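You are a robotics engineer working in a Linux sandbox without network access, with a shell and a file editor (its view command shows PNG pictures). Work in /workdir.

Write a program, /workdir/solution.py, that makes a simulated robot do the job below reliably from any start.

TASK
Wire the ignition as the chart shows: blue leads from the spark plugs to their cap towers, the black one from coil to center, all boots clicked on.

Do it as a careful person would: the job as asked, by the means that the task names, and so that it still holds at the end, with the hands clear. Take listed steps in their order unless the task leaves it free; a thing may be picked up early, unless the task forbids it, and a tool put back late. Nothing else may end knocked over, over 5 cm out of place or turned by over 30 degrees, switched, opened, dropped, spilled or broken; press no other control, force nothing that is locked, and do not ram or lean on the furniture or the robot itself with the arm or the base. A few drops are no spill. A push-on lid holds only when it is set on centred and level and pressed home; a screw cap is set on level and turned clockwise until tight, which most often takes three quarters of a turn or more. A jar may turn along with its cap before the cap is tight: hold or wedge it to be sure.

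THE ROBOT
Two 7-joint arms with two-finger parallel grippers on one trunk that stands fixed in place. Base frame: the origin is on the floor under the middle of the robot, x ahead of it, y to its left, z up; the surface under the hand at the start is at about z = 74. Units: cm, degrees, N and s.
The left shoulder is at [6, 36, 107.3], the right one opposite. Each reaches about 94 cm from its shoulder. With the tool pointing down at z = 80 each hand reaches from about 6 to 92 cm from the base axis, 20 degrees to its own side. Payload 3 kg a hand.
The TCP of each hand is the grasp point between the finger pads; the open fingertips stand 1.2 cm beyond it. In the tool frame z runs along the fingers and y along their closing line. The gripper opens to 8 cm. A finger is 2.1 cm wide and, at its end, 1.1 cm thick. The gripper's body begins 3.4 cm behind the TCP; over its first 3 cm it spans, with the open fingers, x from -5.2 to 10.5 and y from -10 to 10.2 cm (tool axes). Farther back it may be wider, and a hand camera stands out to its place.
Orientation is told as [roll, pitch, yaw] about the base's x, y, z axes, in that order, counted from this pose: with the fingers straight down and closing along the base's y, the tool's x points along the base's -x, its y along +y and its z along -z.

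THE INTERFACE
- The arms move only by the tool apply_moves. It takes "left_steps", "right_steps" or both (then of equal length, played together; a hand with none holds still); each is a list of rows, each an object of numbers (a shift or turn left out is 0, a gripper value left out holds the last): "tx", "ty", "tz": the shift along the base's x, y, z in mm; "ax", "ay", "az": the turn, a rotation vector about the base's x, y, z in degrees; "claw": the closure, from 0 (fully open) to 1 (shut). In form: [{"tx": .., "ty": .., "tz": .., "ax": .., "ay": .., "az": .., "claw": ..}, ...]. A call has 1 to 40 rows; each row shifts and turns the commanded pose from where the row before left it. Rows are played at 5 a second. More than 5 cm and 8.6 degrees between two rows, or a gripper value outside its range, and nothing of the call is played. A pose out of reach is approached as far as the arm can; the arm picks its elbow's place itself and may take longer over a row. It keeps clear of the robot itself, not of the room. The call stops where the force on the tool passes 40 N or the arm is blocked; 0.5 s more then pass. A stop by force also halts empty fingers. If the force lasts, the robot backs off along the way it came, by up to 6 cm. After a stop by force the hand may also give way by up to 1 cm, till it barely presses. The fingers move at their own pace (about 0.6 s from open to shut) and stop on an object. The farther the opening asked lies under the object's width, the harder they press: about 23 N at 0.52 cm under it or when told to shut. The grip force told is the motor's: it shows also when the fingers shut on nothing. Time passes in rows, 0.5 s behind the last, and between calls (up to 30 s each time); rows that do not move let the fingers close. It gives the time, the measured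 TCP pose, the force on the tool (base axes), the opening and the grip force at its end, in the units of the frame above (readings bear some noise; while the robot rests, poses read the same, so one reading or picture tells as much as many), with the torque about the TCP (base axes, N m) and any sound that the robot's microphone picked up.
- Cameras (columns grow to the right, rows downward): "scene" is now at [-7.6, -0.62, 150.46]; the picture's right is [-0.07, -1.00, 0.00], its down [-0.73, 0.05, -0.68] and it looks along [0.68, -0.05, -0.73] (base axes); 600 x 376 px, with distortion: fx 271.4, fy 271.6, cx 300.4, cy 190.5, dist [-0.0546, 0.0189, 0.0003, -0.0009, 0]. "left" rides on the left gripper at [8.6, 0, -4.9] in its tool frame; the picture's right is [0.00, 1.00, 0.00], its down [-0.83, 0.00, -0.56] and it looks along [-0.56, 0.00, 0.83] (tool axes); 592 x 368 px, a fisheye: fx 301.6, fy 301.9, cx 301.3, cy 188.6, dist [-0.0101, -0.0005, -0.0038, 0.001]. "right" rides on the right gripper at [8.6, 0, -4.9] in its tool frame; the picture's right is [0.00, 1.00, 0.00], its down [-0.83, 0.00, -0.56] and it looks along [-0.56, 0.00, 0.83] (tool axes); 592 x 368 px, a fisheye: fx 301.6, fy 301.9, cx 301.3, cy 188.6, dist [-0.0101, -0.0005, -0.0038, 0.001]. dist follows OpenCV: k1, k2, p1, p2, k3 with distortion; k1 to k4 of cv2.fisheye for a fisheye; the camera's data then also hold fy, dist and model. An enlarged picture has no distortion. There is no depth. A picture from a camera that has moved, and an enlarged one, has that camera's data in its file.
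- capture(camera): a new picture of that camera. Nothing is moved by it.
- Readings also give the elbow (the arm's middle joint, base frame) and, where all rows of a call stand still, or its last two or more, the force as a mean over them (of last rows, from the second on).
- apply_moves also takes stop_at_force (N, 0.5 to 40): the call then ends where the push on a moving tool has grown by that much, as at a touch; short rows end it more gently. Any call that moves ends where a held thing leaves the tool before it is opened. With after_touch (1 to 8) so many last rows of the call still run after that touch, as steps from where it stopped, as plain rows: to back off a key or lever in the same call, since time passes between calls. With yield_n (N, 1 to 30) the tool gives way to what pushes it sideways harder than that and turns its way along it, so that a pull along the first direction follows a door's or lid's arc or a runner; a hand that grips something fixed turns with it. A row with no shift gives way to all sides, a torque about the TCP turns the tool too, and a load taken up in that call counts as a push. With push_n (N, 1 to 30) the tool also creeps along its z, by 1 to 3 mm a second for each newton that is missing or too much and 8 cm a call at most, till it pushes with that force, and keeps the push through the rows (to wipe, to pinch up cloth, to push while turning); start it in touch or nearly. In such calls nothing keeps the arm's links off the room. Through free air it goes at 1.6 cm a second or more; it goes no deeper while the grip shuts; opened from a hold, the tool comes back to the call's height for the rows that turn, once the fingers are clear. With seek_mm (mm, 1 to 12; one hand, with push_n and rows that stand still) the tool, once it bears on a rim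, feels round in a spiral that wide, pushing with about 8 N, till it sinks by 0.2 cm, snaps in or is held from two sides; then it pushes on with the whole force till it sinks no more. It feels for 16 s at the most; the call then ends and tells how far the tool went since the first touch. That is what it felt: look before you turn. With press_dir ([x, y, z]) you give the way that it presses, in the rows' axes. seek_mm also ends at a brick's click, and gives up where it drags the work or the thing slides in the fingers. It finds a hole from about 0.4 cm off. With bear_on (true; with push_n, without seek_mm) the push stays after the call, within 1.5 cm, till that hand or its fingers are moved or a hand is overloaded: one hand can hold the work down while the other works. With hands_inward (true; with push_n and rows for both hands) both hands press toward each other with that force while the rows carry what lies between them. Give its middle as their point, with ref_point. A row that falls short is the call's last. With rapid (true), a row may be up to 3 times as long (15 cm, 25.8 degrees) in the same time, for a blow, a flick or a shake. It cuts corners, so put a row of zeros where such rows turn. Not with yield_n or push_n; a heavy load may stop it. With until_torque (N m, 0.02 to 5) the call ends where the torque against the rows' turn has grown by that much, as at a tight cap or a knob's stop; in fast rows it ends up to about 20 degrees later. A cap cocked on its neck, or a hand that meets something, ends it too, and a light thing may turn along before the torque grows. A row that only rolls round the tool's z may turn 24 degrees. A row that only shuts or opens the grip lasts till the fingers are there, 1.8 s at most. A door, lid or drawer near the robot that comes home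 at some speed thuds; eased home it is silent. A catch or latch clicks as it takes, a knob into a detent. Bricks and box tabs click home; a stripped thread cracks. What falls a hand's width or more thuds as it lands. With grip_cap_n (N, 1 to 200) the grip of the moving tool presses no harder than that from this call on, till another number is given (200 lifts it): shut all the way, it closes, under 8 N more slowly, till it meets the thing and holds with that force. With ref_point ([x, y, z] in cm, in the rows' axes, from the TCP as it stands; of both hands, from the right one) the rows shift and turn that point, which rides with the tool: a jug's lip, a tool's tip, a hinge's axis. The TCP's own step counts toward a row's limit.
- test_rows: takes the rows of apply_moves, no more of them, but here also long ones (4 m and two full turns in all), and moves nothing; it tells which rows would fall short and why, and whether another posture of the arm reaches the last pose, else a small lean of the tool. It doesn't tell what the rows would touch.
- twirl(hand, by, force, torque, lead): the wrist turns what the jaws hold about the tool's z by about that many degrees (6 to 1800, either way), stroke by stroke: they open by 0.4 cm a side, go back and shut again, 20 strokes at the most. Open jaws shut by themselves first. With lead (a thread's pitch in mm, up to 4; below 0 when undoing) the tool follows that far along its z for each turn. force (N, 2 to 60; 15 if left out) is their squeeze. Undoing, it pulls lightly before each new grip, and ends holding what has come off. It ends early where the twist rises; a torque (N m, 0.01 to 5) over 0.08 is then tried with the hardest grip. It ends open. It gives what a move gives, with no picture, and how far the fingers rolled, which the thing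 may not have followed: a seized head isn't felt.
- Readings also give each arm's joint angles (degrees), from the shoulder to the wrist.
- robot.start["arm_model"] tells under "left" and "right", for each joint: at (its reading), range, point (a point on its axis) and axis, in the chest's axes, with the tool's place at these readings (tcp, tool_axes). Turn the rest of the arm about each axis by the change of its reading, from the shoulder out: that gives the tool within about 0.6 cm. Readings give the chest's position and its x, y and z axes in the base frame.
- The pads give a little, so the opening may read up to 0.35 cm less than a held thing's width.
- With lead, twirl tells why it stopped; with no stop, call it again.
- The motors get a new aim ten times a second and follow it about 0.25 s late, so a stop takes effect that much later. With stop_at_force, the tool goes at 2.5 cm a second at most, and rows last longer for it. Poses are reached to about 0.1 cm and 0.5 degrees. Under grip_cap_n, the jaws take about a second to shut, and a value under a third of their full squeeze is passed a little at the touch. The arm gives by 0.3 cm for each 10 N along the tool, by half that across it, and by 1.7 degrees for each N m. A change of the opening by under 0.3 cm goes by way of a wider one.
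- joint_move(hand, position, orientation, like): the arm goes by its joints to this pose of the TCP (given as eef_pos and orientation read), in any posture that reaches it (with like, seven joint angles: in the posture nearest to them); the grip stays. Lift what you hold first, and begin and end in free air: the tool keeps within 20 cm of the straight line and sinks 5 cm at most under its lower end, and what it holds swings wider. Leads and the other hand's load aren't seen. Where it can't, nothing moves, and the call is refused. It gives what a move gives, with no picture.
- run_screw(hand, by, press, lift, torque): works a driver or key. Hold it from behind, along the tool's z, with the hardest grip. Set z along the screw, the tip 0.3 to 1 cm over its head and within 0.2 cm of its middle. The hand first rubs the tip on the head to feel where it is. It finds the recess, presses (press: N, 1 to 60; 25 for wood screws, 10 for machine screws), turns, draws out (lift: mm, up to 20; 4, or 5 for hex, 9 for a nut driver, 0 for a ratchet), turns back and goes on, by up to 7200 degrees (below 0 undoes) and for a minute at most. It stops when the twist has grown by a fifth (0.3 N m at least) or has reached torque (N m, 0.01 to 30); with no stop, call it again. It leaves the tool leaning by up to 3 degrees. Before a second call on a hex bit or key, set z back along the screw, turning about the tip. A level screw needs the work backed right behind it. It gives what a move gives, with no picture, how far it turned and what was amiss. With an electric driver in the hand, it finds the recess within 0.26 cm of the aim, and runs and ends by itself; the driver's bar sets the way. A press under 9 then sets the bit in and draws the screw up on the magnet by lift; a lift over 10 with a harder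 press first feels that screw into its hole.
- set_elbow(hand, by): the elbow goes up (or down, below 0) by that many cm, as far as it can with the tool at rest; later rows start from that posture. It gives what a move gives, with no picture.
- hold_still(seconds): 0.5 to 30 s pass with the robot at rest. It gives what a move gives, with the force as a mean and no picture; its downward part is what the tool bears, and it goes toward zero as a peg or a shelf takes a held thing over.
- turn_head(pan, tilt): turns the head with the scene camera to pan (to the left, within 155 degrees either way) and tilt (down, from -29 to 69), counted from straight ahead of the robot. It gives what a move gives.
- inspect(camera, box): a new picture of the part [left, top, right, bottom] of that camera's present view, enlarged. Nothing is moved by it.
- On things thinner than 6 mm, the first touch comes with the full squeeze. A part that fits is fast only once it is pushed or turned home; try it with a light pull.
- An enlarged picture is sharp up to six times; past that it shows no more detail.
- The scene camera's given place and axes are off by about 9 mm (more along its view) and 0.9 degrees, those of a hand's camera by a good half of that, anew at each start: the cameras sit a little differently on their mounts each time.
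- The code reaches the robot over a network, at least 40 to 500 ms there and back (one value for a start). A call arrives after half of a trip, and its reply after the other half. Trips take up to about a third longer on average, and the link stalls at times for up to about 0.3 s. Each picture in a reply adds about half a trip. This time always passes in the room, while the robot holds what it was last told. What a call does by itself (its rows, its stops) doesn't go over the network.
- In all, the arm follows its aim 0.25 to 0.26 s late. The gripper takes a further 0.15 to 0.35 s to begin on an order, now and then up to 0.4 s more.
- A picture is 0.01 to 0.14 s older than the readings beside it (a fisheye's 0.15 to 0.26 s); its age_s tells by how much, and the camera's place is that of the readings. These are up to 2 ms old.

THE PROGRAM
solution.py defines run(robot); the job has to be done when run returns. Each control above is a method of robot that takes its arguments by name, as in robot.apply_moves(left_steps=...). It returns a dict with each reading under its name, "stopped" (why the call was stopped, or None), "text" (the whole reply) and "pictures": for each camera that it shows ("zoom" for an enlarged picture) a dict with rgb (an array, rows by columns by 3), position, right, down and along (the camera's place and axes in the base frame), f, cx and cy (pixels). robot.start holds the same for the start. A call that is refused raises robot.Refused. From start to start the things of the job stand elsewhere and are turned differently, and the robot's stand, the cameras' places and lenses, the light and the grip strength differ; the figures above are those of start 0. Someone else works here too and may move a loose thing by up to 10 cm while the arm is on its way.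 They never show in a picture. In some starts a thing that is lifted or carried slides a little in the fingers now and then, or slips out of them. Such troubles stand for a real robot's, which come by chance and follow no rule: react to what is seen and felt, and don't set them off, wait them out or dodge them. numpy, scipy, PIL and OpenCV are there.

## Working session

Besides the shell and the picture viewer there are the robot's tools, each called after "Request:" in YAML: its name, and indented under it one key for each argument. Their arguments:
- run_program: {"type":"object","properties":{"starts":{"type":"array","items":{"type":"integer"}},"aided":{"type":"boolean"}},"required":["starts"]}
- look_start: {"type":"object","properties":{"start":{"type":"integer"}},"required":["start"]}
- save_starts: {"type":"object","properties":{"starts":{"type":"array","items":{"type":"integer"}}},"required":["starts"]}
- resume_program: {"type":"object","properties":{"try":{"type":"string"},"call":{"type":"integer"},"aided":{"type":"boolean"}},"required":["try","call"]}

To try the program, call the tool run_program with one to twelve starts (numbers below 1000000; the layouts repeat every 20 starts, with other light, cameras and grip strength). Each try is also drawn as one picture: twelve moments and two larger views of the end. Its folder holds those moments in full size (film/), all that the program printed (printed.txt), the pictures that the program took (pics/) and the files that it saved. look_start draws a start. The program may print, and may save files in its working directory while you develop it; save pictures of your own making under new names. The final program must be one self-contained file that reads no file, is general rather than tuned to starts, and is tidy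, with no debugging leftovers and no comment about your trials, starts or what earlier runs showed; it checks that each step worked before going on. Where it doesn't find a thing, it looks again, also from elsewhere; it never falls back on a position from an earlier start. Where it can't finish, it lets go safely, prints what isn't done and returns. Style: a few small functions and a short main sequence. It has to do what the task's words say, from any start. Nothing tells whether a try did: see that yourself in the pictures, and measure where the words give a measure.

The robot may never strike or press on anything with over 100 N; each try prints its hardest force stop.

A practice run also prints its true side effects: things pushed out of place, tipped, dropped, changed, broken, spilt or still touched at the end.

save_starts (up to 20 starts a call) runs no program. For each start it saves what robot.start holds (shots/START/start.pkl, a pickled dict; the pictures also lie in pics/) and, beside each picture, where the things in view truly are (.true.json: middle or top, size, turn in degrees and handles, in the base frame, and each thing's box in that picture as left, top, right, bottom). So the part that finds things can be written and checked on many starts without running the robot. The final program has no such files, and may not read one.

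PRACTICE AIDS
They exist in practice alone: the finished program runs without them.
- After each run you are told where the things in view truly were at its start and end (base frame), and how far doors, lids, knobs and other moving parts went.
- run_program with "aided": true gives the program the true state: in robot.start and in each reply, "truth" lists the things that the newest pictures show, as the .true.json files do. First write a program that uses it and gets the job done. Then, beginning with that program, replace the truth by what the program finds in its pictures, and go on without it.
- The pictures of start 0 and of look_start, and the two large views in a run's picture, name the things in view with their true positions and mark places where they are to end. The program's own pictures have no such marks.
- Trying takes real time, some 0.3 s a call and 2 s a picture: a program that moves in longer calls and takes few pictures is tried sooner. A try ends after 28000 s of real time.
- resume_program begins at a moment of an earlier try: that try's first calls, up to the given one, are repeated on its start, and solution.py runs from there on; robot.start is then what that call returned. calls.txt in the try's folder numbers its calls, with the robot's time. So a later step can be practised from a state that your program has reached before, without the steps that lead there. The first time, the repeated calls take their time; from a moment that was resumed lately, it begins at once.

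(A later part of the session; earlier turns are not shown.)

View /workdir/v/a.png

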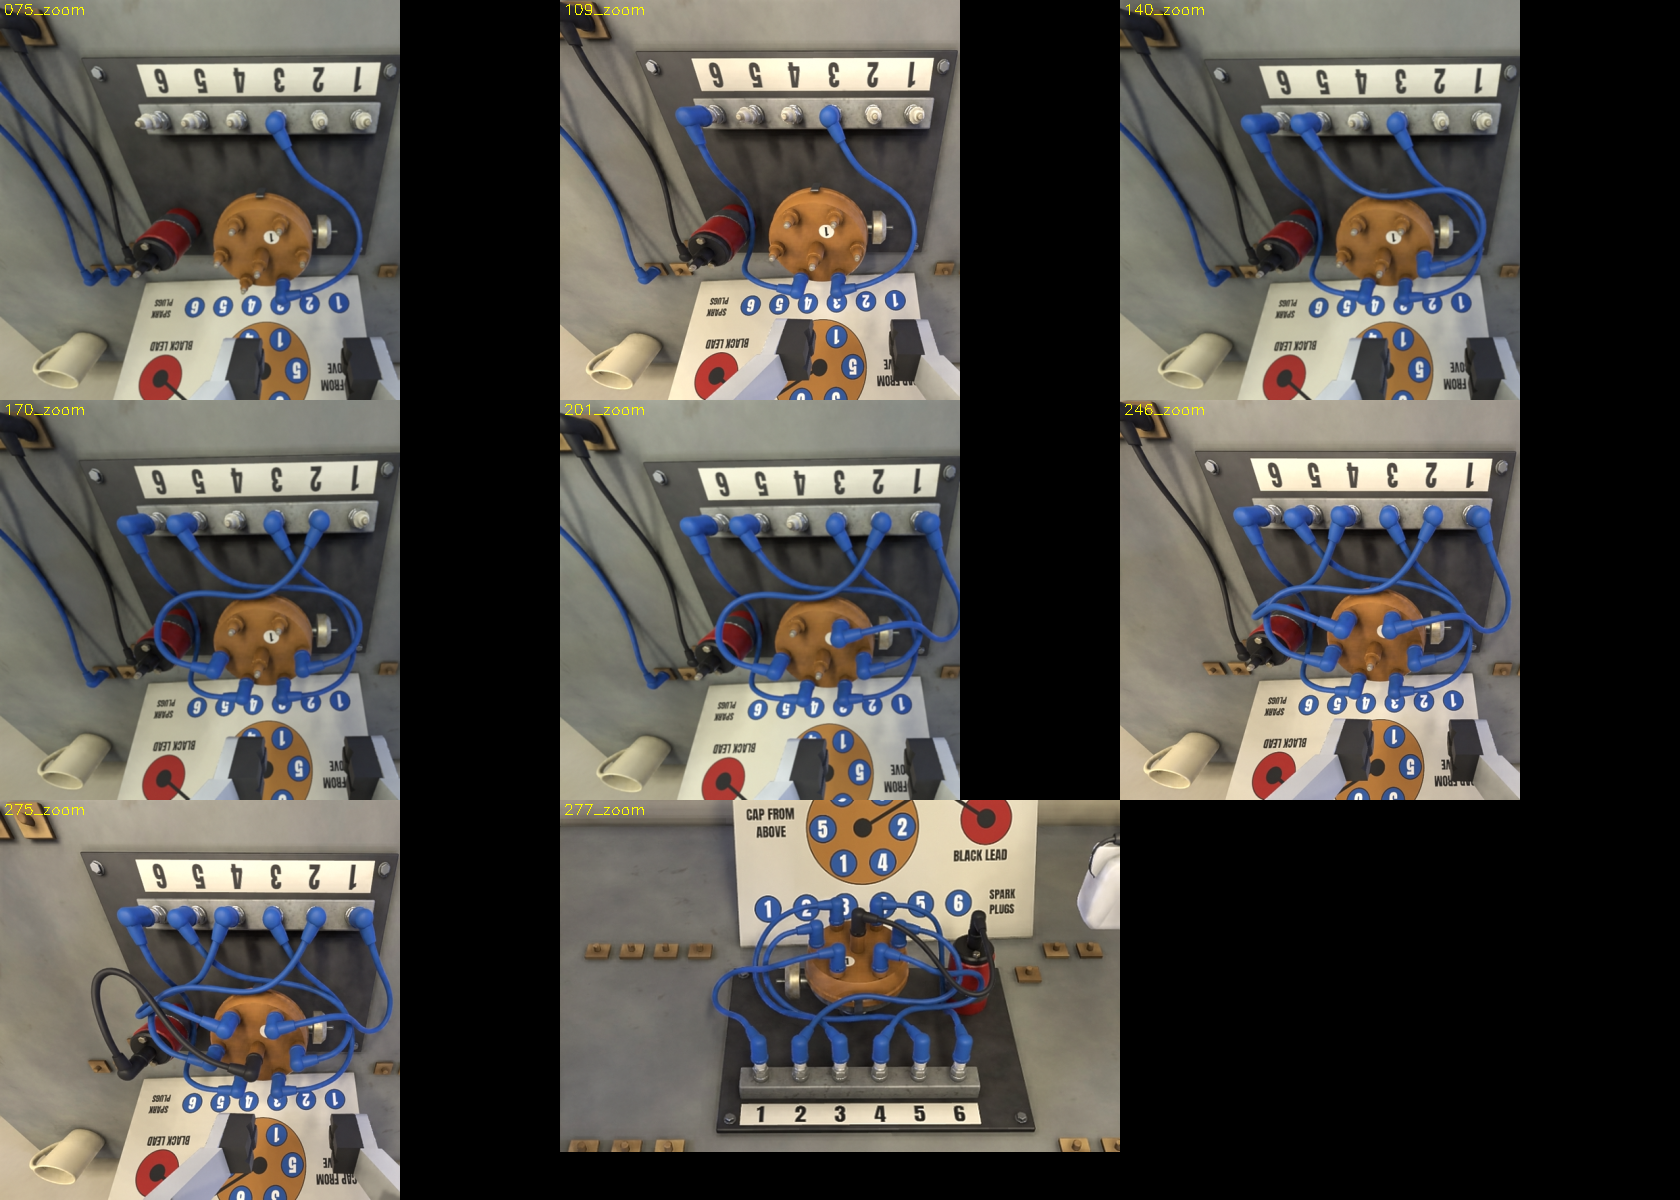

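Request:
run_program:
  starts: [2,3,4,5,6,7,8,9,10,11]
  aided: true

```text
start 2: the program ran to its end; ended at 375 s after 234 calls; force stops 1, the hardest at 45 N; side effects: none; picture: runs/011_start2/film.png
truly, at the start (base frame, cm): blue spark lead middle [64.0, 16.5, 75.6]; blue lead boot middle [80.4, 16.5, 76.3], turned 180.0 degrees; blue lead boot middle [47.6, 16.5, 76.3], turned 0.0 degrees; blue spark lead middle [64.0, 21.3, 75.6]; blue lead boot middle [80.4, 21.3, 76.3], turned 180.0 degrees; blue lead boot middle [47.6, 21.3, 76.3], turned 0.0 degrees; blue spark lead middle [64.0, 26.1, 75.6]; blue lead boot middle [80.4, 26.1, 76.3], turned 180.0 degrees; blue lead boot middle [47.6, 26.1, 76.3], turned 0.0 degrees; blue spark lead middle [64.0, 30.9, 75.6]; blue lead boot middle [80.4, 30.9, 76.3], turned 180.0 degrees; blue lead boot middle [47.6, 30.9, 76.3], turned 0.0 degrees; blue spark lead middle [64.0, -33.8, 75.6]; blue lead boot middle [80.4, -33.8, 76.3], turned 180.0 degrees; blue lead boot middle [47.6, -33.8, 76.3], turned 0.0 degrees; blue spark lead middle [64.0, -38.6, 75.6]
truly, at the end (base frame, cm): blue spark lead middle [67.0, 3.7, 82.4]; blue lead boot middle [73.7, -1.9, 87.1], turned 106.0 degrees; blue lead boot middle [56.1, -2.4, 81.9], turned 29.0 degrees; blue spark lead middle [64.1, 21.3, 75.6]; blue lead boot middle [80.5, 21.3, 76.3], turned -180.0 degrees; blue lead boot middle [47.7, 21.3, 76.3], turned 0.0 degrees; blue spark lead middle [63.6, -9.6, 83.0]; blue lead boot middle [69.3, -10.6, 87.1], turned -106.0 degrees; blue lead boot middle [56.0, 1.6, 81.9], turned -26.0 degrees; blue spark lead middle [64.5, 7.8, 82.8]; blue lead boot middle [65.0, -1.9, 87.1], turned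 106.0 degrees; blue lead boot middle [56.1, 6.8, 81.9], turned 28.0 degrees; blue spark lead middle [68.5, -15.2, 81.7]; blue lead boot middle [73.8, -8.2, 87.1], turned -95.0 degrees; blue lead boot middle [56.1, -16.4, 81.9], turned 8.0 degrees; blue spark lead middle [63.2, -14.8, 83.7]
3, 112, -49, 36, 103])] ['the right tool went since the first touch: [-0.06, -0.01, -0.59]', 'heard: snap', 'stopped in row 5 (right hand): it sank and bears again, or is held from two sides; the commanded pose is now the measured one']
    hover left [-0.71  0.01 -0.36] -106.0 1 1.72
push 212.2 [('left', [69.51, -10.0, 87.45], [-2.2, 3.8, 13.6], 1.72, [40, 58, -7, 56, 7, 64, 108])] ['heard: snap']
LEAD p1 t1
grip 232.3 [('left', [80.96, 30.95, 76.77], [0.5, 0.4, 0.5], 1.72, [9, 60, -7, 69, 8, 50, 0]), ('right', [47.05, 30.83, 76.79], [0.4, 0.7, 1.7], 1.72, [44, 67, 26, 62, -48, 51, 84])] []
    held left [-0.53  0.03 -0.46] -179.0 1 1.72
    held right [ 0.58 -0.05 -0.47] 1.0 0 1.72
    hover right [ 0.56  0.03 -0.49] 28.0 0 1.72
push 242.6 [('right', [55.59, 6.52, 82.35], [0.6, -0.1, 0.0], 1.72, [9, 40, 31, 110, -50, 26, 48])] ['heard: snap']
    hover left [-0.52 -0.02 -0.4 ] 106.0 1 1.72
push 256.9 [('left', [65.16, -2.44, 87.53], [-0.5, 5.0, 15.6], 1.72, [29, 40, 4, 88, -4, 51, -38])] ['heard: snap']
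grip 273.1 [('right', [47.02, -38.7, 76.7], [-1.1, 0.8, 0.7], 1.73, [-27, 21, 16, 150, -30, 10, 18])] []
    held right [ 0.58  0.03 -0.32] 2.0 1 1.73
push 278.6 [('right', [46.89, -33.81, 76.67], [0.6, 0.0, 0.7], 1.73, [-20, 21, 16, 150, -34, 10, 29])] []
LEAD p4 t4
grip 294.9 [('right', [80.94, -38.58, 76.72], [-0.6, 0.5, 0.1], 1.8, [-18, 63, 23, 69, -26, 52, 9]), ('left', [47.05, -33.81, 76.61], [0.0, -0.3, -0.3], 1.78, [59, 73, 5, 47, -22, 54, 73])] []
    held right [-0.66  0.03 -0.38] 171.0 3 1.82
    held left [ 0.64 -0.01 -0.21] -3.0 3 1.77
    hover left [ 0.67 -0.06 -0.36] -30.0 3 1.77
push 305.2 [('left', [55.58, -7.35, 82.19], [-2.2, -0.5, 0.7], 1.77, [30, 35, 9, 112, -25, 19, 33])] ['heard: snap']
    hover right [-0.71  0.11 -0.39] -114.0 3 1.82
push 319.3 [('right', [65.17, -7.46, 87.44], [0.3, -5.4, 18.1], 1.74, [-10, 41, 41, 100, -35, 51, -27])] ['heard: snap']
LEAD c coil
grip 342.4 [('right', [75.91, -28.95, 76.67], [-0.1, -0.3, 0.4], 1.83, [-9, 59, 20, 72, -16, 61, 24]), ('left', [46.95, -29.04, 76.6], [-0.3, 0.4, -0.3], 1.76, [49, 62, 14, 70, -37, 45, 81])] []
    held right [-0.49 -0.1  -0.35] -179.0 0 1.83
    held left [ 0.66  0.03 -0.27] 0.0 0 1.76
push 354.3 [('left', [69.52, -4.97, 89.18], [-2.8, 2.5, 14.3], 1.76, [-1, 59, 47, 73, -28, 58, -67])] ['heard: snap']
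    hover right [-0.5  -0.09 -0.31] -179.0 0 1.83
push 367.8 [('right', [70.48, -19.49, 88.09], [-5.0, -1.7, 1.3], 1.82, [-5, 41, 23, 88, -11, 64, 32])] ['heard: snap']

start 3: the program ran to its end; ended at 364 s after 225 calls; force stops 0; side effects: none; picture: runs/011_start3/film.png
truly, at the start (base frame, cm): blue spark lead middle [64.0, 16.5, 75.6]; blue lead boot middle [80.4, 16.5, 76.3], turned 180.0 degrees; blue lead boot middle [47.6, 16.5, 76.3], turned 0.0 degrees; blue spark lead middle [64.0, 21.3, 75.6]; blue lead boot middle [80.4, 21.3, 76.3], turned 180.0 degrees; blue lead boot middle [47.6, 21.3, 76.3], turned 0.0 degrees; blue spark lead middle [64.0, 26.1, 75.6]; blue lead boot middle [80.4, 26.1, 76.3], turned 180.0 degrees; blue lead boot middle [47.6, 26.1, 76.3], turned 0.0 degrees; blue spark lead middle [64.0, 30.9, 75.6]; blue lead boot middle [80.4, 30.9, 76.3], turned 180.0 degrees; blue lead boot middle [47.6, 30.9, 76.3], turned 0.0 degrees; blue spark lead middle [64.0, -33.8, 75.6]; blue lead boot middle [80.4, -33.8, 76.3], turned 180.0 degrees; blue lead boot middle [47.6, -33.8, 76.3], turned 0.0 degrees; blue spark lead middle [64.0, -38.6, 75.6]
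truly, at the end (base frame, cm): blue spark lead middle [67.1, 3.7, 82.1]; blue lead boot middle [73.6, -1.9, 87.1], turned 106.0 degrees; blue lead boot middle [56.1, -2.3, 81.9], turned 28.0 degrees; blue spark lead middle [69.6, 21.4, 75.3]; blue lead boot middle [86.0, 20.4, 75.7], turned 178.0 degrees; blue lead boot middle [53.2, 23.0, 75.7], turned -7.0 degrees; blue spark lead middle [63.8, -9.5, 82.7]; blue lead boot middle [69.3, -10.6, 87.1], turned -105.0 degrees; blue lead boot middle [56.0, 1.6, 81.9], turned -28.0 degrees; blue spark lead middle [64.3, 8.2, 83.0]; blue lead boot middle [65.0, -1.9, 87.1], turned 106.0 degrees; blue lead boot middle [56.0, 6.8, 82.0], turned 33.0 degrees; blue spark lead middle [62.1, -15.4, 84.8]; blue lead boot middle [73.3, -20.6, 88.4], turned 150.0 degrees; blue lead boot middle [57.0, -22.0, 76.6], turned 94.0 degrees; blue spark lead middle [63.0, -14.1, 82.3]
3.2, [20, 33, 32, 110, -47, 38, 84])] ['heard: thud']
LEAD p2 t2
grip 164.8 [('left', [81.07, 26.13, 76.76], [0.0, -0.2, 0.4], 1.71, [12, 61, -6, 67, 7, 51, 4]), ('right', [46.95, 26.13, 76.74], [0.1, 0.1, -0.2], 1.7, [36, 60, 29, 78, -54, 47, 88])] []
    held left [-0.75 -0.05 -0.53] -180.0 0 1.71
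    held right [ 0.71 -0.   -0.41] -1.0 0 1.7
    hover right [ 0.71  0.06 -0.47] -29.0 1 1.7
push 176.4 [('right', [55.45, 1.94, 82.34], [-0.2, -0.9, 0.2], 1.7, [14, 35, 25, 111, -49, 38, 103])] ['heard: snap']
    hover left [-0.7  -0.02 -0.48] -105.0 0 1.71
push 190.1 [('left', [69.5, -9.95, 87.56], [-2.0, 2.9, 13.7], 1.71, [44, 59, -14, 56, 14, 65, 105])] ['heard: snap']
LEAD p1 t1
grip 211.2 [('left', [81.09, 30.97, 76.63], [-0.1, -0.4, 0.7], 1.72, [12, 61, -12, 68, 14, 51, -3]), ('right', [46.91, 30.87, 76.75], [0.1, -0.6, -0.2], 1.73, [44, 68, 26, 62, -48, 53, 83])] []
    held left [-0.68 -0.04 -0.34] -179.0 1 1.72
    held right [ 0.75  0.02 -0.42] 0.0 0 1.73
    hover right [ 0.75  0.12 -1.04] 37.0 9 1.74
push 222.2 [('right', [55.46, 6.48, 82.94], [0.0, 0.4, -0.2], 1.74, [8, 39, 32, 111, -52, 27, 49])] ['heard: snap']
    hover left [-0.75  0.01 -0.33] 106.0 1 1.72
push 237.4 [('left', [65.16, -2.57, 87.44], [-0.5, -0.3, 11.6], 1.72, [33, 40, 0, 88, 0, 50, -42])] ['heard: snap']
grip 254.7 [('right', [47.01, -38.7, 76.64], [0.3, -0.3, -0.3], 1.72, [-28, 21, 17, 149, -34, 11, 22])] []
push 261.0 [('right', [47.08, -33.79, 76.63], [0.4, 0.4, -0.3], 1.72, [-21, 22, 17, 149, -34, 11, 28])] []
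LEAD p4 t4
grip 278.2 [('right', [80.98, -38.68, 76.6], [0.1, -0.6, -0.2], 1.77, [-17, 63, 23, 68, -26, 52, 10]), ('left', [46.95, -33.83, 76.66], [-0.8, 0.7, 0.2], 1.75, [62, 72, -1, 48, -14, 52, 70])] []
push 289.7 [('left', [55.41, -7.27, 82.24], [-3.9, 1.8, 1.6], 1.75, [37, 35, 3, 112, -17, 18, 28])] ['heard: snap']
push 305.0 [('right', [65.18, -7.44, 87.39], [0.7, 0.8, 0.2], 1.76, [-10, 41, 41, 100, -34, 51, -28])] ['heard: snap']
LEAD c coil
grip 329.6 [('right', [76.33, -29.34, 77.45], [2.9, -5.3, 12.9], 2.3, [-8, 59, 19, 71, -15, 62, 23]), ('left', [47.17, -29.07, 77.05], [3.8, -0.4, 9.0], 1.72, [52, 61, 10, 70, -31, 44, 78])] []
    held right [ 2.42  0.05 -0.61] 173.0 44 2.27
push 343.5 [('left', [69.47, -5.14, 89.62], [-0.8, 0.0, 1.7], 1.72, [2, 55, 41, 74, -22, 57, -70])] ['heard: snap']
    hover right [ 2.54  0.09 -0.59] 174.0 44 2.28
push 356.1 [('right', [70.75, -19.62, 89.61], [7.0, 1.1, -0.4], 1.64, [-5, 40, 22, 87, -10, 66, 31])] ['heard: snap']

start 4: the program ran to its end; ended at 419 s after 243 calls; force stops 0; side effects: none; picture: runs/011_start4/film.png
truly, at the start (base frame, cm): blue spark lead middle [64.0, 16.5, 75.6]; blue lead boot middle [80.4, 16.5, 76.3], turned 180.0 degrees; blue lead boot middle [47.6, 16.5, 76.3], turned 0.0 degrees; blue spark lead middle [64.0, 21.3, 75.6]; blue lead boot middle [80.4, 21.3, 76.3], turned 180.0 degrees; blue lead boot middle [47.6, 21.3, 76.3], turned 0.0 degrees; blue spark lead middle [64.0, 26.1, 75.6]; blue lead boot middle [80.4, 26.1, 76.3], turned 180.0 degrees; blue lead boot middle [47.6, 26.1, 76.3], turned 0.0 degrees; blue spark lead middle [64.0, 30.9, 75.6]; blue lead boot middle [80.4, 30.9, 76.3], turned 180.0 degrees; blue lead boot middle [47.6, 30.9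, 76.3], turned 0.0 degrees; blue spark lead middle [64.0, -33.8, 75.6]; blue lead boot middle [80.4, -33.8, 76.3], turned 180.0 degrees; blue lead boot middle [47.6, -33.8, 76.3], turned 0.0 degrees; blue spark lead middle [64.0, -38.6, 75.6]
truly, at the end (base frame, cm): blue spark lead middle [67.5, 3.8, 82.5]; blue lead boot middle [73.8, -1.9, 87.1], turned 97.0 degrees; blue lead boot middle [56.1, -2.4, 81.9], turned 27.0 degrees; blue spark lead middle [63.9, -0.5, 82.0]; blue lead boot middle [69.3, 0.6, 87.1], turned 106.0 degrees; blue lead boot middle [56.1, -11.5, 81.9], turned 31.0 degrees; blue spark lead middle [63.5, -9.8, 83.9]; blue lead boot middle [69.3, -10.6, 87.1], turned -107.0 degrees; blue lead boot middle [56.0, 1.6, 82.0], turned -28.0 degrees; blue spark lead middle [64.6, 8.1, 83.2]; blue lead boot middle [65.0, -1.9, 87.1], turned 105.0 degrees; blue lead boot middle [56.1, 6.8, 81.9], turned 28.0 degrees; blue spark lead middle [68.6, -15.2, 81.8]; blue lead boot middle [73.8, -8.1, 87.1], turned -94.0 degrees; blue lead boot middle [56.1, -16.5, 81.9], turned 9.0 degrees; blue spark lead middle [63.4, -14.4, 83.5]
eld left [-0.58  0.03 -0.3 ] 179.0 1 1.73
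    held right [ 0.61  0.02 -0.37] 0.0 1 1.71
    hover right [ 0.62  0.03 -0.35] -28.0 0 1.71
push 225.3 [('right', [55.5, 1.91, 82.26], [3.7, -0.6, 1.1], 1.71, [5, 39, 35, 110, -57, 43, 107])] ['heard: snap']
    hover left [-0.37 -0.01 -0.4 ] -105.0 3 1.73
push 238.8 [('left', [69.63, -9.88, 89.35], [0.8, 0.0, 0.9], 1.73, [42, 57, -11, 55, 10, 67, 107])] []
NO SNAP t2
    hover left [-0.44  0.02 -0.35] -105.0 3 1.73
push 243.5 [('left', [69.42, -10.26, 87.47], [1.9, 0.3, -0.3], 1.73, [42, 59, -11, 56, 11, 65, 106])] ['the left tool went since the first touch: [-0.2, -0.37, -1.9]', 'heard: snap', 'stopped in row 5 (left hand): it sank and bears again, or is held from two sides; the commanded pose is now the measured one']
LEAD p1 t1
grip 264.0 [('left', [80.9, 30.81, 76.56], [0.3, 0.1, 0.3], 1.74, [10, 61, -9, 69, 11, 50, -1]), ('right', [47.01, 30.87, 76.54], [-0.7, 0.2, -0.5], 1.72, [40, 71, 34, 61, -57, 55, 86])] []
    held left [-0.5   0.04 -0.24] 178.0 1 1.73
    held right [ 0.58  0.07 -0.22] -1.0 1 1.72
    hover right [ 0.63 -0.05 -0.28] 28.0 1 1.72
push 275.2 [('right', [55.49, 6.49, 82.14], [-2.1, -3.1, 18.2], 1.72, [0, 45, 42, 109, -64, 32, 55])] ['heard: snap']
    hover left [-0.51 -0.01 -0.3 ] 104.0 0 1.73
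push 292.0 [('left', [65.14, -2.44, 87.37], [-1.9, 5.2, 2.7], 1.73, [30, 40, 2, 88, -2, 50, -40])] ['heard: snap']
grip 310.4 [('right', [47.03, -38.61, 76.81], [-0.9, 0.0, 0.1], 1.75, [-60, 31, 44, 145, -65, 24, 42])] []
push 316.6 [('right', [47.01, -33.82, 76.8], [-0.7, -0.1, 2.4], 1.75, [-54, 32, 45, 145, -66, 25, 50])] []
LEAD p4 t4
grip 333.5 [('right', [80.88, -38.53, 76.79], [-0.7, 0.2, 0.2], 1.82, [-28, 70, 42, 67, -47, 59, 17]), ('left', [47.04, -33.81, 76.69], [0.2, 1.6, 0.3], 1.78, [60, 73, 2, 47, -19, 53, 71])] []
push 344.9 [('left', [55.49, -7.32, 82.33], [-3.6, 4.5, -1.8], 1.76, [33, 35, 6, 112, -22, 18, 31])] ['heard: snap']
push 361.0 [('right', [65.15, -7.55, 87.54], [-3.6, -3.0, 12.7], 1.76, [-25, 55, 62, 98, -56, 62, -18])] ['heard: snap']
LEAD c coil
grip 383.5 [('right', [75.94, -29.05, 76.65], [0.6, -0.5, 0.1], 1.82, [-24, 68, 44, 70, -41, 68, 34]), ('left', [46.99, -28.97, 76.62], [0.2, 0.4, -0.2], 1.72, [50, 61, 13, 70, -34, 45, 79])] []
push 396.6 [('left', [69.49, -5.04, 89.19], [-5.0, 2.6, 14.0], 1.72, [0, 58, 45, 73, -26, 58, -68])] ['heard: snap']
push 410.4 [('right', [70.47, -19.5, 88.03], [-2.2, -4.3, 14.6], 1.81, [-26, 54, 53, 86, -36, 70, 45])] ['heard: snap']

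start 5: the program ran to its end; ended at 334 s after 241 calls; force stops 0; side effects: none; picture: runs/011_start5/film.png
truly, at the start (base frame, cm): blue spark lead middle [64.0, 16.5, 75.6]; blue lead boot middle [80.4, 16.5, 76.3], turned 180.0 degrees; blue lead boot middle [47.6, 16.5, 76.3], turned 0.0 degrees; blue spark lead middle [64.0, 21.3, 75.6]; blue lead boot middle [80.4, 21.3, 76.3], turned 180.0 degrees; blue lead boot middle [47.6, 21.3, 76.3], turned 0.0 degrees; blue spark lead middle [64.0, 26.1, 75.6]; blue lead boot middle [80.4, 26.1, 76.3], turned 180.0 degrees; blue lead boot middle [47.6, 26.1, 76.3], turned 0.0 degrees; blue spark lead middle [64.0, 30.9, 75.6]; blue lead boot middle [80.4, 30.9, 76.3], turned 180.0 degrees; blue lead boot middle [47.6, 30.9, 76.3], turned 0.0 degrees; blue spark lead middle [64.0, -33.8, 75.6]; blue lead boot middle [80.4, -33.8, 76.3], turned 180.0 degrees; blue lead boot middle [47.6, -33.8, 76.3], turned 0.0 degrees; blue spark lead middle [64.0, -38.6, 75.6]
truly, at the end (base frame, cm): blue spark lead middle [67.5, 3.9, 82.5]; blue lead boot middle [73.8, -1.9, 87.1], turned 95.0 degrees; blue lead boot middle [56.1, -2.3, 81.9], turned 29.0 degrees; blue spark lead middle [63.9, -0.5, 82.0]; blue lead boot middle [69.3, 0.7, 87.1], turned 106.0 degrees; blue lead boot middle [56.1, -11.6, 81.9], turned 29.0 degrees; blue spark lead middle [63.5, -9.8, 84.0]; blue lead boot middle [69.3, -10.6, 87.1], turned -107.0 degrees; blue lead boot middle [56.0, 1.6, 82.0], turned -28.0 degrees; blue spark lead middle [64.5, 8.2, 83.2]; blue lead boot middle [65.0, -1.9, 87.1], turned 105.0 degrees; blue lead boot middle [56.1, 6.8, 81.9], turned 28.0 degrees; blue spark lead middle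 [68.5, -15.2, 81.8]; blue lead boot middle [73.8, -8.1, 87.1], turned -95.0 degrees; blue lead boot middle [56.1, -16.4, 81.9], turned 9.0 degrees; blue spark lead middle [63.4, -14.7, 83.5]
ft [-0.58 -0.05 -0.62] 106.0 5 1.73
push 151.1 [('left', [69.49, 0.04, 87.66], [-2.7, 1.2, 1.4], 1.73, [24, 45, 6, 80, -5, 55, -42])] ['heard: snap']
LEAD p2 t2
grip 168.8 [('left', [80.99, 26.04, 76.73], [-0.4, 0.4, 0.5], 1.74, [14, 62, -9, 67, 10, 51, 3]), ('right', [46.93, 26.15, 76.63], [0.7, 0.8, -0.6], 1.72, [32, 63, 35, 77, -60, 50, 91])] []
    held left [-0.62  0.02 -0.4 ] 178.0 0 1.74
    held right [ 0.7   0.02 -0.31] -1.0 2 1.72
    hover right [ 0.77  0.01 -0.3 ] -28.0 2 1.72
push 177.3 [('right', [55.43, 1.94, 82.19], [-1.1, -4.9, 14.3], 1.73, [5, 39, 35, 110, -57, 42, 107])] ['heard: snap']
    hover left [-0.68  0.01 -0.37] -108.0 1 1.75
push 190.2 [('left', [69.49, -9.98, 87.5], [2.2, -2.7, 1.0], 1.74, [44, 59, -16, 56, 15, 65, 105])] ['heard: snap']
LEAD p1 t1
grip 208.4 [('left', [81.0, 30.9, 76.8], [0.2, -0.4, 0.1], 1.73, [13, 61, -14, 68, 15, 51, -3]), ('right', [47.06, 30.93, 76.63], [0.0, 0.6, 0.4], 1.76, [40, 71, 35, 60, -57, 56, 86])] []
    held left [-0.63 -0.   -0.48] -180.0 1 1.73
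    held right [ 0.62 -0.05 -0.3 ] 0.0 0 1.76
    hover right [ 0.59  0.03 -0.32] 28.0 0 1.75
push 216.9 [('right', [55.54, 6.5, 82.19], [-0.4, -0.6, 14.5], 1.76, [0, 46, 42, 109, -63, 32, 54])] ['heard: snap']
    hover left [-0.58  0.02 -0.48] 105.0 1 1.73
push 230.2 [('left', [65.15, -2.48, 87.57], [-4.2, 3.1, 16.4], 1.73, [35, 40, -3, 88, 2, 50, -43])] ['heard: snap']
grip 244.3 [('right', [47.0, -38.56, 76.67], [-0.2, 1.0, 0.3], 1.74, [-61, 32, 45, 145, -65, 24, 42])] []
push 248.8 [('right', [47.12, -33.72, 77.39], [0.4, 0.4, 0.3], 1.74, [-56, 31, 47, 146, -65, 25, 49])] []
LEAD p4 t4
grip 263.4 [('right', [81.08, -38.64, 76.72], [0.8, 0.9, -0.4], 1.82, [-28, 70, 43, 66, -48, 59, 17]), ('left', [47.04, -33.84, 76.74], [-0.1, -0.1, -0.2], 1.71, [63, 73, -3, 47, -12, 53, 69])] []
push 272.2 [('left', [55.46, -7.29, 82.3], [-4.3, 1.9, 1.6], 1.71, [39, 35, 1, 113, -14, 17, 25])] ['heard: snap']
push 285.3 [('right', [65.23, -7.31, 87.5], [-6.4, -1.8, 16.9], 1.75, [-24, 55, 62, 98, -55, 62, -18])] ['heard: snap']
LEAD c coil
grip 305.7 [('right', [75.98, -28.95, 76.72], [-0.2, 0.2, 0.2], 1.82, [-23, 68, 44, 70, -41, 68, 34]), ('left', [46.96, -28.98, 76.75], [-0.3, 0.3, 0.6], 1.73, [53, 61, 8, 71, -30, 43, 78])] []
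push 316.1 [('left', [69.47, -5.01, 89.41], [-0.7, -0.8, 10.8], 1.73, [3, 55, 39, 74, -19, 56, -72])] ['heard: snap']
push 327.8 [('right', [70.54, -19.53, 88.04], [-6.7, -2.3, 15.8], 1.81, [-25, 53, 52, 86, -36, 71, 45])] ['heard: snap']

start 6: the program ran to its end; ended at 369 s after 241 calls; force stops 0; side effects: none; picture: runs/011_start6/film.png
truly, at the start (base frame, cm): blue spark lead middle [64.0, 16.5, 75.6]; blue lead boot middle [80.4, 16.5, 76.3], turned -180.0 degrees; blue lead boot middle [47.6, 16.5, 76.3], turned 0.0 degrees; blue spark lead middle [64.0, 21.3, 75.6]; blue lead boot middle [80.4, 21.3, 76.3], turned -180.0 degrees; blue lead boot middle [47.6, 21.3, 76.3], turned 0.0 degrees; blue spark lead middle [64.0, 26.1, 75.6]; blue lead boot middle [80.4, 26.1, 76.3], turned -180.0 degrees; blue lead boot middle [47.6, 26.1, 76.3], turned 0.0 degrees; blue spark lead middle [64.0, 30.9, 75.6]; blue lead boot middle [80.4, 30.9, 76.3], turned -180.0 degrees; blue lead boot middle [47.6, 30.9, 76.3], turned 0.0 degrees; blue spark lead middle [64.0, -33.8, 75.6]; blue lead boot middle [80.4, -33.8, 76.3], turned -180.0 degrees; blue lead boot middle [47.6, -33.8, 76.3], turned 0.0 degrees; blue spark lead middle [64.0, -38.6, 75.6]
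truly, at the end (base frame, cm): blue spark lead middle [67.6, 3.7, 82.5]; blue lead boot middle [73.8, -1.9, 87.1], turned 95.0 degrees; blue lead boot middle [56.1, -2.3, 81.9], turned 27.0 degrees; blue spark lead middle [64.0, -0.6, 81.9]; blue lead boot middle [69.3, 0.6, 87.1], turned 104.0 degrees; blue lead boot middle [56.1, -11.5, 81.9], turned 30.0 degrees; blue spark lead middle [63.8, -9.5, 82.6]; blue lead boot middle [69.3, -10.6, 87.1], turned -106.0 degrees; blue lead boot middle [56.0, 1.6, 82.0], turned -29.0 degrees; blue spark lead middle [64.5, 7.9, 83.0]; blue lead boot middle [65.0, -1.9, 87.1], turned 106.0 degrees; blue lead boot middle [56.1, 6.8, 81.9], turned 27.0 degrees; blue spark lead middle [68.5, -15.2, 81.8]; blue lead boot middle [73.8, -8.1, 87.1], turned -93.0 degrees; blue lead boot middle [56.1, -16.5, 81.9], turned 7.0 degrees; blue spark lead middle [63.4, -14.2, 83.2]
]
    hover left [-0.64  0.02 -0.32] 104.0 1 1.72
push 169.5 [('left', [69.5, 0.0, 87.52], [0.4, -0.1, 1.2], 1.72, [20, 45, 11, 80, -10, 54, -40])] ['heard: snap']
LEAD p2 t2
grip 189.0 [('left', [80.97, 26.19, 76.65], [0.7, -0.4, 0.3], 1.72, [11, 61, -6, 67, 7, 51, 3]), ('right', [46.94, 26.13, 76.64], [0.7, -0.5, 0.4], 1.72, [32, 64, 36, 77, -61, 51, 90])] []
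    held left [-0.63 -0.03 -0.29] 180.0 2 1.72
    held right [ 0.72  0.03 -0.27] -1.0 1 1.72
    hover right [ 0.72 -0.07 -0.22] -29.0 1 1.72
push 198.9 [('right', [55.43, 1.96, 82.22], [-2.7, 1.2, 1.2], 1.72, [6, 39, 35, 110, -56, 43, 106])] ['heard: snap']
    hover left [-0.7   0.05 -0.28] -106.0 2 1.72
push 211.8 [('left', [69.54, -9.99, 87.41], [-9.5, 6.9, 11.8], 1.72, [45, 60, -17, 55, 16, 66, 104])] ['heard: snap']
LEAD p1 t1
grip 230.8 [('left', [81.0, 30.86, 76.69], [0.4, -0.2, -0.4], 1.72, [14, 62, -15, 68, 17, 51, -3]), ('right', [47.06, 30.99, 76.76], [1.0, 0.6, 0.7], 1.69, [40, 70, 34, 61, -56, 55, 85])] []
    held left [-0.63 -0.05 -0.29] 180.0 0 1.72
    held right [ 0.53  0.03 -0.49] -1.0 1 1.69
    hover right [ 0.57  0.03 -0.43] 27.0 1 1.69
push 240.7 [('right', [55.58, 6.55, 82.35], [1.2, -1.2, 0.3], 1.69, [0, 45, 41, 109, -61, 32, 53])] ['heard: snap']
    hover left [-0.66 -0.02 -0.4 ] 106.0 0 1.72
push 256.0 [('left', [65.17, -2.48, 87.45], [-3.9, 0.5, 12.4], 1.72, [35, 40, -2, 89, 2, 50, -43])] ['heard: snap']
grip 272.8 [('right', [47.01, -38.65, 76.7], [0.6, 0.1, -0.1], 1.7, [-58, 30, 43, 145, -64, 23, 42])] []
push 278.0 [('right', [46.99, -33.87, 76.73], [0.1, -0.5, -0.5], 1.7, [-52, 30, 43, 146, -65, 22, 50])] []
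LEAD p4 t4
grip 293.6 [('right', [81.0, -38.53, 76.77], [0.3, 0.2, 0.0], 1.82, [-28, 70, 42, 67, -47, 59, 17]), ('left', [47.03, -33.83, 76.6], [-0.9, 0.2, 0.4], 1.74, [63, 73, -3, 47, -11, 53, 69])] []
push 304.1 [('left', [55.5, -7.29, 82.22], [-0.4, 1.1, -0.5], 1.74, [39, 35, 1, 113, -14, 17, 25])] ['heard: snap']
push 318.6 [('right', [65.17, -7.47, 87.56], [0.5, 3.1, 0.7], 1.75, [-23, 53, 60, 99, -53, 60, -19])] ['heard: snap']
LEAD c coil
grip 338.3 [('right', [75.96, -29.07, 76.67], [0.2, 0.5, 1.3], 1.77, [-23, 67, 42, 70, -39, 68, 33]), ('left', [47.05, -28.95, 76.7], [0.8, 0.3, 0.0], 1.73, [53, 61, 9, 70, -30, 44, 78])] []
push 350.4 [('left', [69.49, -5.06, 89.29], [-0.4, 0.2, 1.2], 1.73, [2, 56, 40, 73, -21, 57, -71])] ['heard: snap']
push 362.8 [('right', [70.51, -19.5, 88.08], [0.3, 0.5, 0.0], 1.76, [-23, 51, 49, 86, -33, 70, 43])] ['heard: snap']

start 7: the program ran to its end; ended at 344 s after 233 calls; force stops 0; side effects: none; picture: runs/011_start7/film.png
truly, at the start (base frame, cm): blue spark lead middle [64.0, 16.5, 75.6]; blue lead boot middle [80.4, 16.5, 76.3], turned -180.0 degrees; blue lead boot middle [47.6, 16.5, 76.3], turned 0.0 degrees; blue spark lead middle [64.0, 21.3, 75.6]; blue lead boot middle [80.4, 21.3, 76.3], turned -180.0 degrees; blue lead boot middle [47.6, 21.3, 76.3], turned 0.0 degrees; blue spark lead middle [64.0, 26.1, 75.6]; blue lead boot middle [80.4, 26.1, 76.3], turned -180.0 degrees; blue lead boot middle [47.6, 26.1, 76.3], turned 0.0 degrees; blue spark lead middle [64.0, 30.9, 75.6]; blue lead boot middle [80.4, 30.9, 76.3], turned -180.0 degrees; blue lead boot middle [47.6, 30.9, 76.3], turned 0.0 degrees; blue spark lead middle [64.0, -33.8, 75.6]; blue lead boot middle [80.4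, -33.8, 76.3], turned -180.0 degrees; blue lead boot middle [47.6, -33.8, 76.3], turned 0.0 degrees; blue spark lead middle [64.0, -38.6, 75.6]
truly, at the end (base frame, cm): blue spark lead middle [67.4, 3.8, 82.5]; blue lead boot middle [73.8, -1.9, 87.1], turned 95.0 degrees; blue lead boot middle [56.1, -2.4, 81.9], turned 29.0 degrees; blue spark lead middle [63.8, -0.6, 82.3]; blue lead boot middle [69.3, 0.6, 87.1], turned 106.0 degrees; blue lead boot middle [56.0, -11.6, 81.9], turned 29.0 degrees; blue spark lead middle [63.6, -9.8, 83.7]; blue lead boot middle [69.3, -10.6, 87.1], turned -106.0 degrees; blue lead boot middle [56.0, 1.6, 82.0], turned -27.0 degrees; blue spark lead middle [64.6, 7.9, 83.1]; blue lead boot middle [65.0, -1.9, 87.1], turned 105.0 degrees; blue lead boot middle [56.1, 6.7, 81.9], turned 24.0 degrees; blue spark lead middle [68.6, -15.2, 81.8]; blue lead boot middle [73.8, -8.1, 87.1], turned -94.0 degrees; blue lead boot middle [56.1, -16.4, 81.9], turned 8.0 degrees; blue spark lead middle [60.4, -19.8, 83.4]
179.0 1 1.72
    held right [ 0.6   0.02 -0.43] 0.0 1 1.73
    hover right [ 0.57  0.03 -0.45] -27.0 1 1.73
push 194.3 [('right', [55.54, 1.88, 82.32], [0.3, -1.2, 0.5], 1.73, [6, 39, 35, 110, -56, 43, 106])] ['heard: snap']
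    hover left [-0.61 -0.01 -0.5 ] -105.0 3 1.71
push 207.4 [('left', [69.51, -10.01, 87.59], [-6.8, 4.1, 14.6], 1.71, [42, 59, -12, 55, 11, 66, 105])] ['heard: snap']
LEAD p1 t1
grip 228.7 [('left', [80.98, 30.88, 76.7], [-1.1, -0.4, 0.5], 1.71, [11, 61, -11, 69, 12, 50, -1]), ('right', [46.94, 30.99, 76.65], [0.3, 0.7, -0.7], 1.72, [40, 70, 34, 61, -56, 55, 85])] []
    held left [-0.57 -0.02 -0.35] 179.0 1 1.71
    held right [ 0.74 -0.   -0.35] -3.0 1 1.72
    hover right [ 0.71 -0.08 -0.33] 24.0 1 1.72
push 238.6 [('right', [55.45, 6.46, 82.21], [-0.5, -0.8, 1.6], 1.72, [0, 45, 42, 109, -63, 32, 54])] ['heard: snap']
    hover left [-0.63  0.01 -0.38] 105.0 1 1.71
push 253.7 [('left', [65.16, -2.5, 87.47], [-2.9, 3.5, 13.3], 1.71, [31, 40, 1, 88, -1, 50, -41])] ['heard: snap']
grip 269.3 [('right', [47.01, -38.69, 76.75], [-0.5, 0.3, -0.2], 1.73, [-59, 31, 44, 145, -64, 23, 42])] []
push 274.4 [('right', [47.01, -33.87, 76.73], [0.6, -0.1, 0.0], 1.73, [-54, 32, 45, 145, -65, 24, 49])] []
LEAD p4 t4
grip 288.3 [('right', [81.04, -38.64, 76.67], [0.9, -0.3, 0.0], 1.84, [-28, 70, 42, 66, -47, 59, 17]), ('left', [46.97, -33.81, 76.68], [-0.4, -0.2, -0.3], 1.73, [60, 73, 2, 47, -19, 53, 71])] []
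go 292.1 [('right', [78.31, -38.52, 94.27], [-0.6, 1.6, 3.6], 0.0, [-37, 51, 51, 79, -40, 67, 17]), ('left', [47.78, -25.58, 87.9], [-0.5, -0.2, 1.9], 1.73, [56, 43, 2, 84, -20, 44, 71])] ['stopped in row 7 (right hand): the held thing left the tool; the commanded pose is now the measured one']
FAILED p4 stopped in row 7 (right hand): the held thing left the tool; the commanded pose is now the measured one
open 296.7 [('left', [47.77, -25.7, 87.63], [0.2, -0.3, -0.8], 3.24, [56, 44, 2, 84, -20, 45, 71]), ('right', [78.34, -38.67, 93.96], [0.7, 0.0, -0.1], 3.21, [-37, 51, 51, 79, -40, 67, 17])] ['heard: thud']
LEAD c coil
grip 312.1 [('right', [76.01, -29.03, 76.63], [-0.9, 0.8, -0.5], 1.8, [-21, 66, 40, 71, -36, 67, 33]), ('left', [47.0, -28.99, 76.67], [0.6, -0.2, 0.2], 1.73, [57, 60, 3, 71, -24, 42, 75])] []
push 323.6 [('left', [69.48, -5.01, 89.27], [-2.7, 0.3, 13.4], 1.73, [5, 53, 34, 75, -14, 55, -74])] ['heard: snap']
push 336.8 [('right', [70.51, -19.49, 88.01], [-4.9, -2.4, 13.7], 1.82, [-23, 51, 48, 86, -32, 69, 43])] ['heard: snap']

start 8: the program ran to its end; ended at 442 s after 241 calls; force stops 0; side effects: none; picture: runs/011_start8/film.png
truly, at the start (base frame, cm): blue spark lead middle [64.0, 16.5, 75.6]; blue lead boot middle [80.4, 16.5, 76.3], turned 180.0 degrees; blue lead boot middle [47.6, 16.5, 76.3], turned 0.0 degrees; blue spark lead middle [64.0, 21.3, 75.6]; blue lead boot middle [80.4, 21.3, 76.3], turned 180.0 degrees; blue lead boot middle [47.6, 21.3, 76.3], turned 0.0 degrees; blue spark lead middle [64.0, 26.1, 75.6]; blue lead boot middle [80.4, 26.1, 76.3], turned 180.0 degrees; blue lead boot middle [47.6, 26.1, 76.3], turned 0.0 degrees; blue spark lead middle [64.0, 30.9, 75.6]; blue lead boot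 middle [80.4, 30.9, 76.3], turned 180.0 degrees; blue lead boot middle [47.6, 30.9, 76.3], turned 0.0 degrees; blue spark lead middle [64.0, -33.8, 75.6]; blue lead boot middle [80.4, -33.8, 76.3], turned 180.0 degrees; blue lead boot middle [47.6, -33.8, 76.3], turned 0.0 degrees; blue spark lead middle [64.0, -38.6, 75.6]
truly, at the end (base frame, cm): blue spark lead middle [67.4, 3.8, 82.4]; blue lead boot middle [73.8, -1.9, 87.1], turned 98.0 degrees; blue lead boot middle [56.1, -2.4, 81.9], turned 27.0 degrees; blue spark lead middle [64.0, -0.6, 82.0]; blue lead boot middle [69.4, 0.6, 87.1], turned 105.0 degrees; blue lead boot middle [56.1, -11.5, 81.9], turned 30.0 degrees; blue spark lead middle [63.5, -9.8, 83.9]; blue lead boot middle [69.3, -10.6, 87.1], turned -105.0 degrees; blue lead boot middle [56.0, 1.6, 82.0], turned -28.0 degrees; blue spark lead middle [64.5, 8.0, 82.9]; blue lead boot middle [65.0, -1.9, 87.1], turned 105.0 degrees; blue lead boot middle [56.1, 6.8, 81.9], turned 27.0 degrees; blue spark lead middle [68.4, -15.2, 81.7]; blue lead boot middle [73.8, -8.2, 87.1], turned -97.0 degrees; blue lead boot middle [56.1, -16.5, 81.9], turned 9.0 degrees; blue spark lead middle [63.4, -14.4, 83.3]
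eft [-0.59  0.01 -0.5 ] 105.0 2 1.7
push 204.5 [('left', [69.49, 0.02, 87.63], [1.8, -0.2, 0.9], 1.7, [21, 45, 10, 80, -9, 55, -40])] ['heard: snap']
LEAD p2 t2
grip 226.2 [('left', [80.93, 26.07, 76.69], [-0.5, 0.0, 0.1], 1.73, [12, 61, -6, 67, 7, 51, 4]), ('right', [47.04, 26.05, 76.67], [-0.3, 0.7, -0.7], 1.71, [32, 63, 36, 77, -60, 50, 90])] []
    held left [-0.56 -0.   -0.34] 179.0 1 1.73
    held right [ 0.63  0.05 -0.38] 1.0 1 1.71
    hover right [ 0.61 -0.   -0.4 ] -27.0 2 1.71
push 238.6 [('right', [55.52, 1.86, 82.32], [-4.0, -1.3, 3.5], 1.71, [6, 38, 34, 111, -55, 42, 106])] ['heard: snap']
    hover left [-0.5   0.   -0.59] -105.0 1 1.73
push 253.9 [('left', [69.47, -10.08, 87.68], [1.6, -2.4, -0.2], 1.73, [42, 59, -12, 56, 11, 65, 106])] ['heard: snap']
LEAD p1 t1
grip 277.4 [('left', [81.0, 30.97, 76.62], [-0.2, -1.3, 0.1], 1.73, [10, 61, -10, 69, 12, 50, -1]), ('right', [47.02, 30.92, 76.61], [0.8, -0.1, -0.9], 1.73, [40, 70, 33, 61, -56, 55, 85])] []
    held left [-0.55 -0.02 -0.29] -179.0 1 1.73
    held right [ 0.58  0.06 -0.25] -1.0 0 1.73
    hover right [ 0.64 -0.05 -0.26] 27.0 1 1.73
push 289.7 [('right', [55.5, 6.48, 82.18], [-1.2, -0.1, 12.4], 1.73, [0, 45, 42, 109, -63, 32, 54])] ['heard: snap']
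    hover left [-0.63 -0.06 -0.25] 106.0 3 1.73
push 305.7 [('left', [65.18, -2.48, 87.4], [-3.6, -1.0, 1.3], 1.73, [31, 40, 2, 88, -1, 51, -41])] ['heard: snap']
grip 324.5 [('right', [47.0, -38.6, 76.76], [0.5, -0.9, -0.3], 1.71, [-59, 31, 44, 145, -64, 23, 42])] []
push 331.5 [('right', [47.09, -33.74, 76.74], [-0.3, 0.6, 0.0], 1.71, [-53, 31, 44, 145, -65, 24, 50])] []
LEAD p4 t4
grip 349.9 [('right', [80.96, -38.68, 76.81], [0.5, 0.6, 0.3], 1.81, [-28, 69, 41, 67, -46, 59, 17]), ('left', [46.92, -33.86, 76.67], [0.3, -0.6, -0.5], 1.75, [62, 72, 0, 48, -16, 53, 71])] []
push 362.8 [('left', [55.4, -7.27, 82.44], [-3.2, 0.9, -3.2], 1.74, [36, 34, 4, 113, -18, 18, 29])] ['heard: snap']
push 380.6 [('right', [65.22, -7.47, 87.52], [0.9, -0.3, 1.0], 1.74, [-24, 55, 62, 98, -55, 62, -18])] ['heard: snap']
LEAD c coil
grip 404.1 [('right', [75.99, -28.96, 76.73], [-0.4, -0.3, 0.5], 1.8, [-24, 69, 45, 70, -42, 69, 34]), ('left', [47.0, -29.15, 76.69], [-0.6, 0.0, -0.3], 1.72, [51, 61, 11, 70, -32, 44, 79])] []
push 418.0 [('left', [69.5, -5.04, 89.25], [-5.8, 4.2, 15.1], 1.73, [1, 57, 42, 73, -23, 58, -70])] ['heard: snap']
push 433.4 [('right', [70.5, -19.51, 88.11], [-0.4, -0.8, 0.5], 1.8, [-26, 53, 52, 86, -36, 71, 45])] ['heard: snap']

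start 9: the program ran to its end; ended at 335 s after 233 calls; force stops 0; side effects: none; picture: runs/011_start9/film.png
truly, at the start (base frame, cm): blue spark lead middle [64.0, 16.5, 75.6]; blue lead boot middle [80.4, 16.5, 76.3], turned 180.0 degrees; blue lead boot middle [47.6, 16.5, 76.3], turned 0.0 degrees; blue spark lead middle [64.0, 21.3, 75.6]; blue lead boot middle [80.4, 21.3, 76.3], turned 180.0 degrees; blue lead boot middle [47.6, 21.3, 76.3], turned 0.0 degrees; blue spark lead middle [64.0, 26.1, 75.6]; blue lead boot middle [80.4, 26.1, 76.3], turned 180.0 degrees; blue lead boot middle [47.6, 26.1, 76.3], turned 0.0 degrees; blue spark lead middle [64.0, 30.9, 75.6]; blue lead boot middle [80.4, 30.9, 76.3], turned 180.0 degrees; blue lead boot middle [47.6, 30.9, 76.3], turned 0.0 degrees; blue spark lead middle [64.0, -33.8, 75.6]; blue lead boot middle [80.4, -33.8, 76.3], turned 180.0 degrees; blue lead boot middle [47.6, -33.8, 76.3], turned 0.0 degrees; blue spark lead middle [64.0, -38.6, 75.6]
truly, at the end (base frame, cm): blue spark lead middle [67.5, 3.8, 82.4]; blue lead boot middle [73.8, -1.9, 87.1], turned 95.0 degrees; blue lead boot middle [56.1, -2.3, 81.9], turned 29.0 degrees; blue spark lead middle [63.9, -0.6, 81.9]; blue lead boot middle [69.3, 0.6, 87.1], turned 106.0 degrees; blue lead boot middle [56.1, -11.5, 81.9], turned 30.0 degrees; blue spark lead middle [63.8, -9.6, 82.7]; blue lead boot middle [69.3, -10.6, 87.1], turned -105.0 degrees; blue lead boot middle [56.0, 1.6, 82.0], turned -29.0 degrees; blue spark lead middle [64.5, 8.0, 83.1]; blue lead boot middle [65.0, -1.9, 87.1], turned 106.0 degrees; blue lead boot middle [56.0, 6.8, 81.9], turned 28.0 degrees; blue spark lead middle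 [68.5, -15.2, 81.7]; blue lead boot middle [73.8, -8.2, 87.1], turned -94.0 degrees; blue lead boot middle [56.1, -16.5, 81.9], turned 8.0 degrees; blue spark lead middle [63.5, -14.4, 83.3]
 -0.35] -179.0 1 1.72
    held right [ 0.59  0.03 -0.38] -1.0 1 1.71
    hover right [ 0.58  0.   -0.39] -29.0 0 1.71
push 190.4 [('right', [55.51, 1.89, 82.26], [-0.4, -0.8, -0.2], 1.71, [5, 39, 36, 110, -57, 43, 107])] ['heard: snap']
    hover left [-0.57 -0.02 -0.61] -105.0 3 1.68
push 202.2 [('left', [69.48, -10.05, 87.68], [-5.4, 2.9, 16.0], 1.68, [42, 59, -11, 56, 11, 65, 106])] ['heard: snap']
LEAD p1 t1
grip 221.6 [('left', [80.95, 30.9, 76.68], [-0.1, -0.7, 0.1], 1.69, [11, 61, -10, 69, 12, 50, -1]), ('right', [46.98, 30.84, 76.64], [-0.4, 0.7, -0.1], 1.7, [40, 70, 33, 61, -55, 55, 85])] []
    held left [-0.55 -0.01 -0.4 ] -179.0 1 1.69
    held right [ 0.62 -0.03 -0.29] 1.0 1 1.7
    hover right [ 0.66 -0.02 -0.28] 29.0 1 1.7
push 231.9 [('right', [55.48, 6.51, 82.24], [-0.4, -5.4, 16.9], 1.7, [0, 45, 41, 109, -62, 32, 54])] ['heard: snap']
    hover left [-0.6  -0.06 -0.4 ] 106.0 1 1.69
push 245.7 [('left', [65.18, -2.5, 87.47], [-4.9, 0.5, -0.2], 1.69, [31, 40, 1, 88, -1, 51, -41])] ['heard: snap']
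grip 259.8 [('right', [46.98, -38.56, 76.67], [-0.5, 0.1, 0.0], 1.72, [-57, 30, 42, 146, -61, 22, 40])] []
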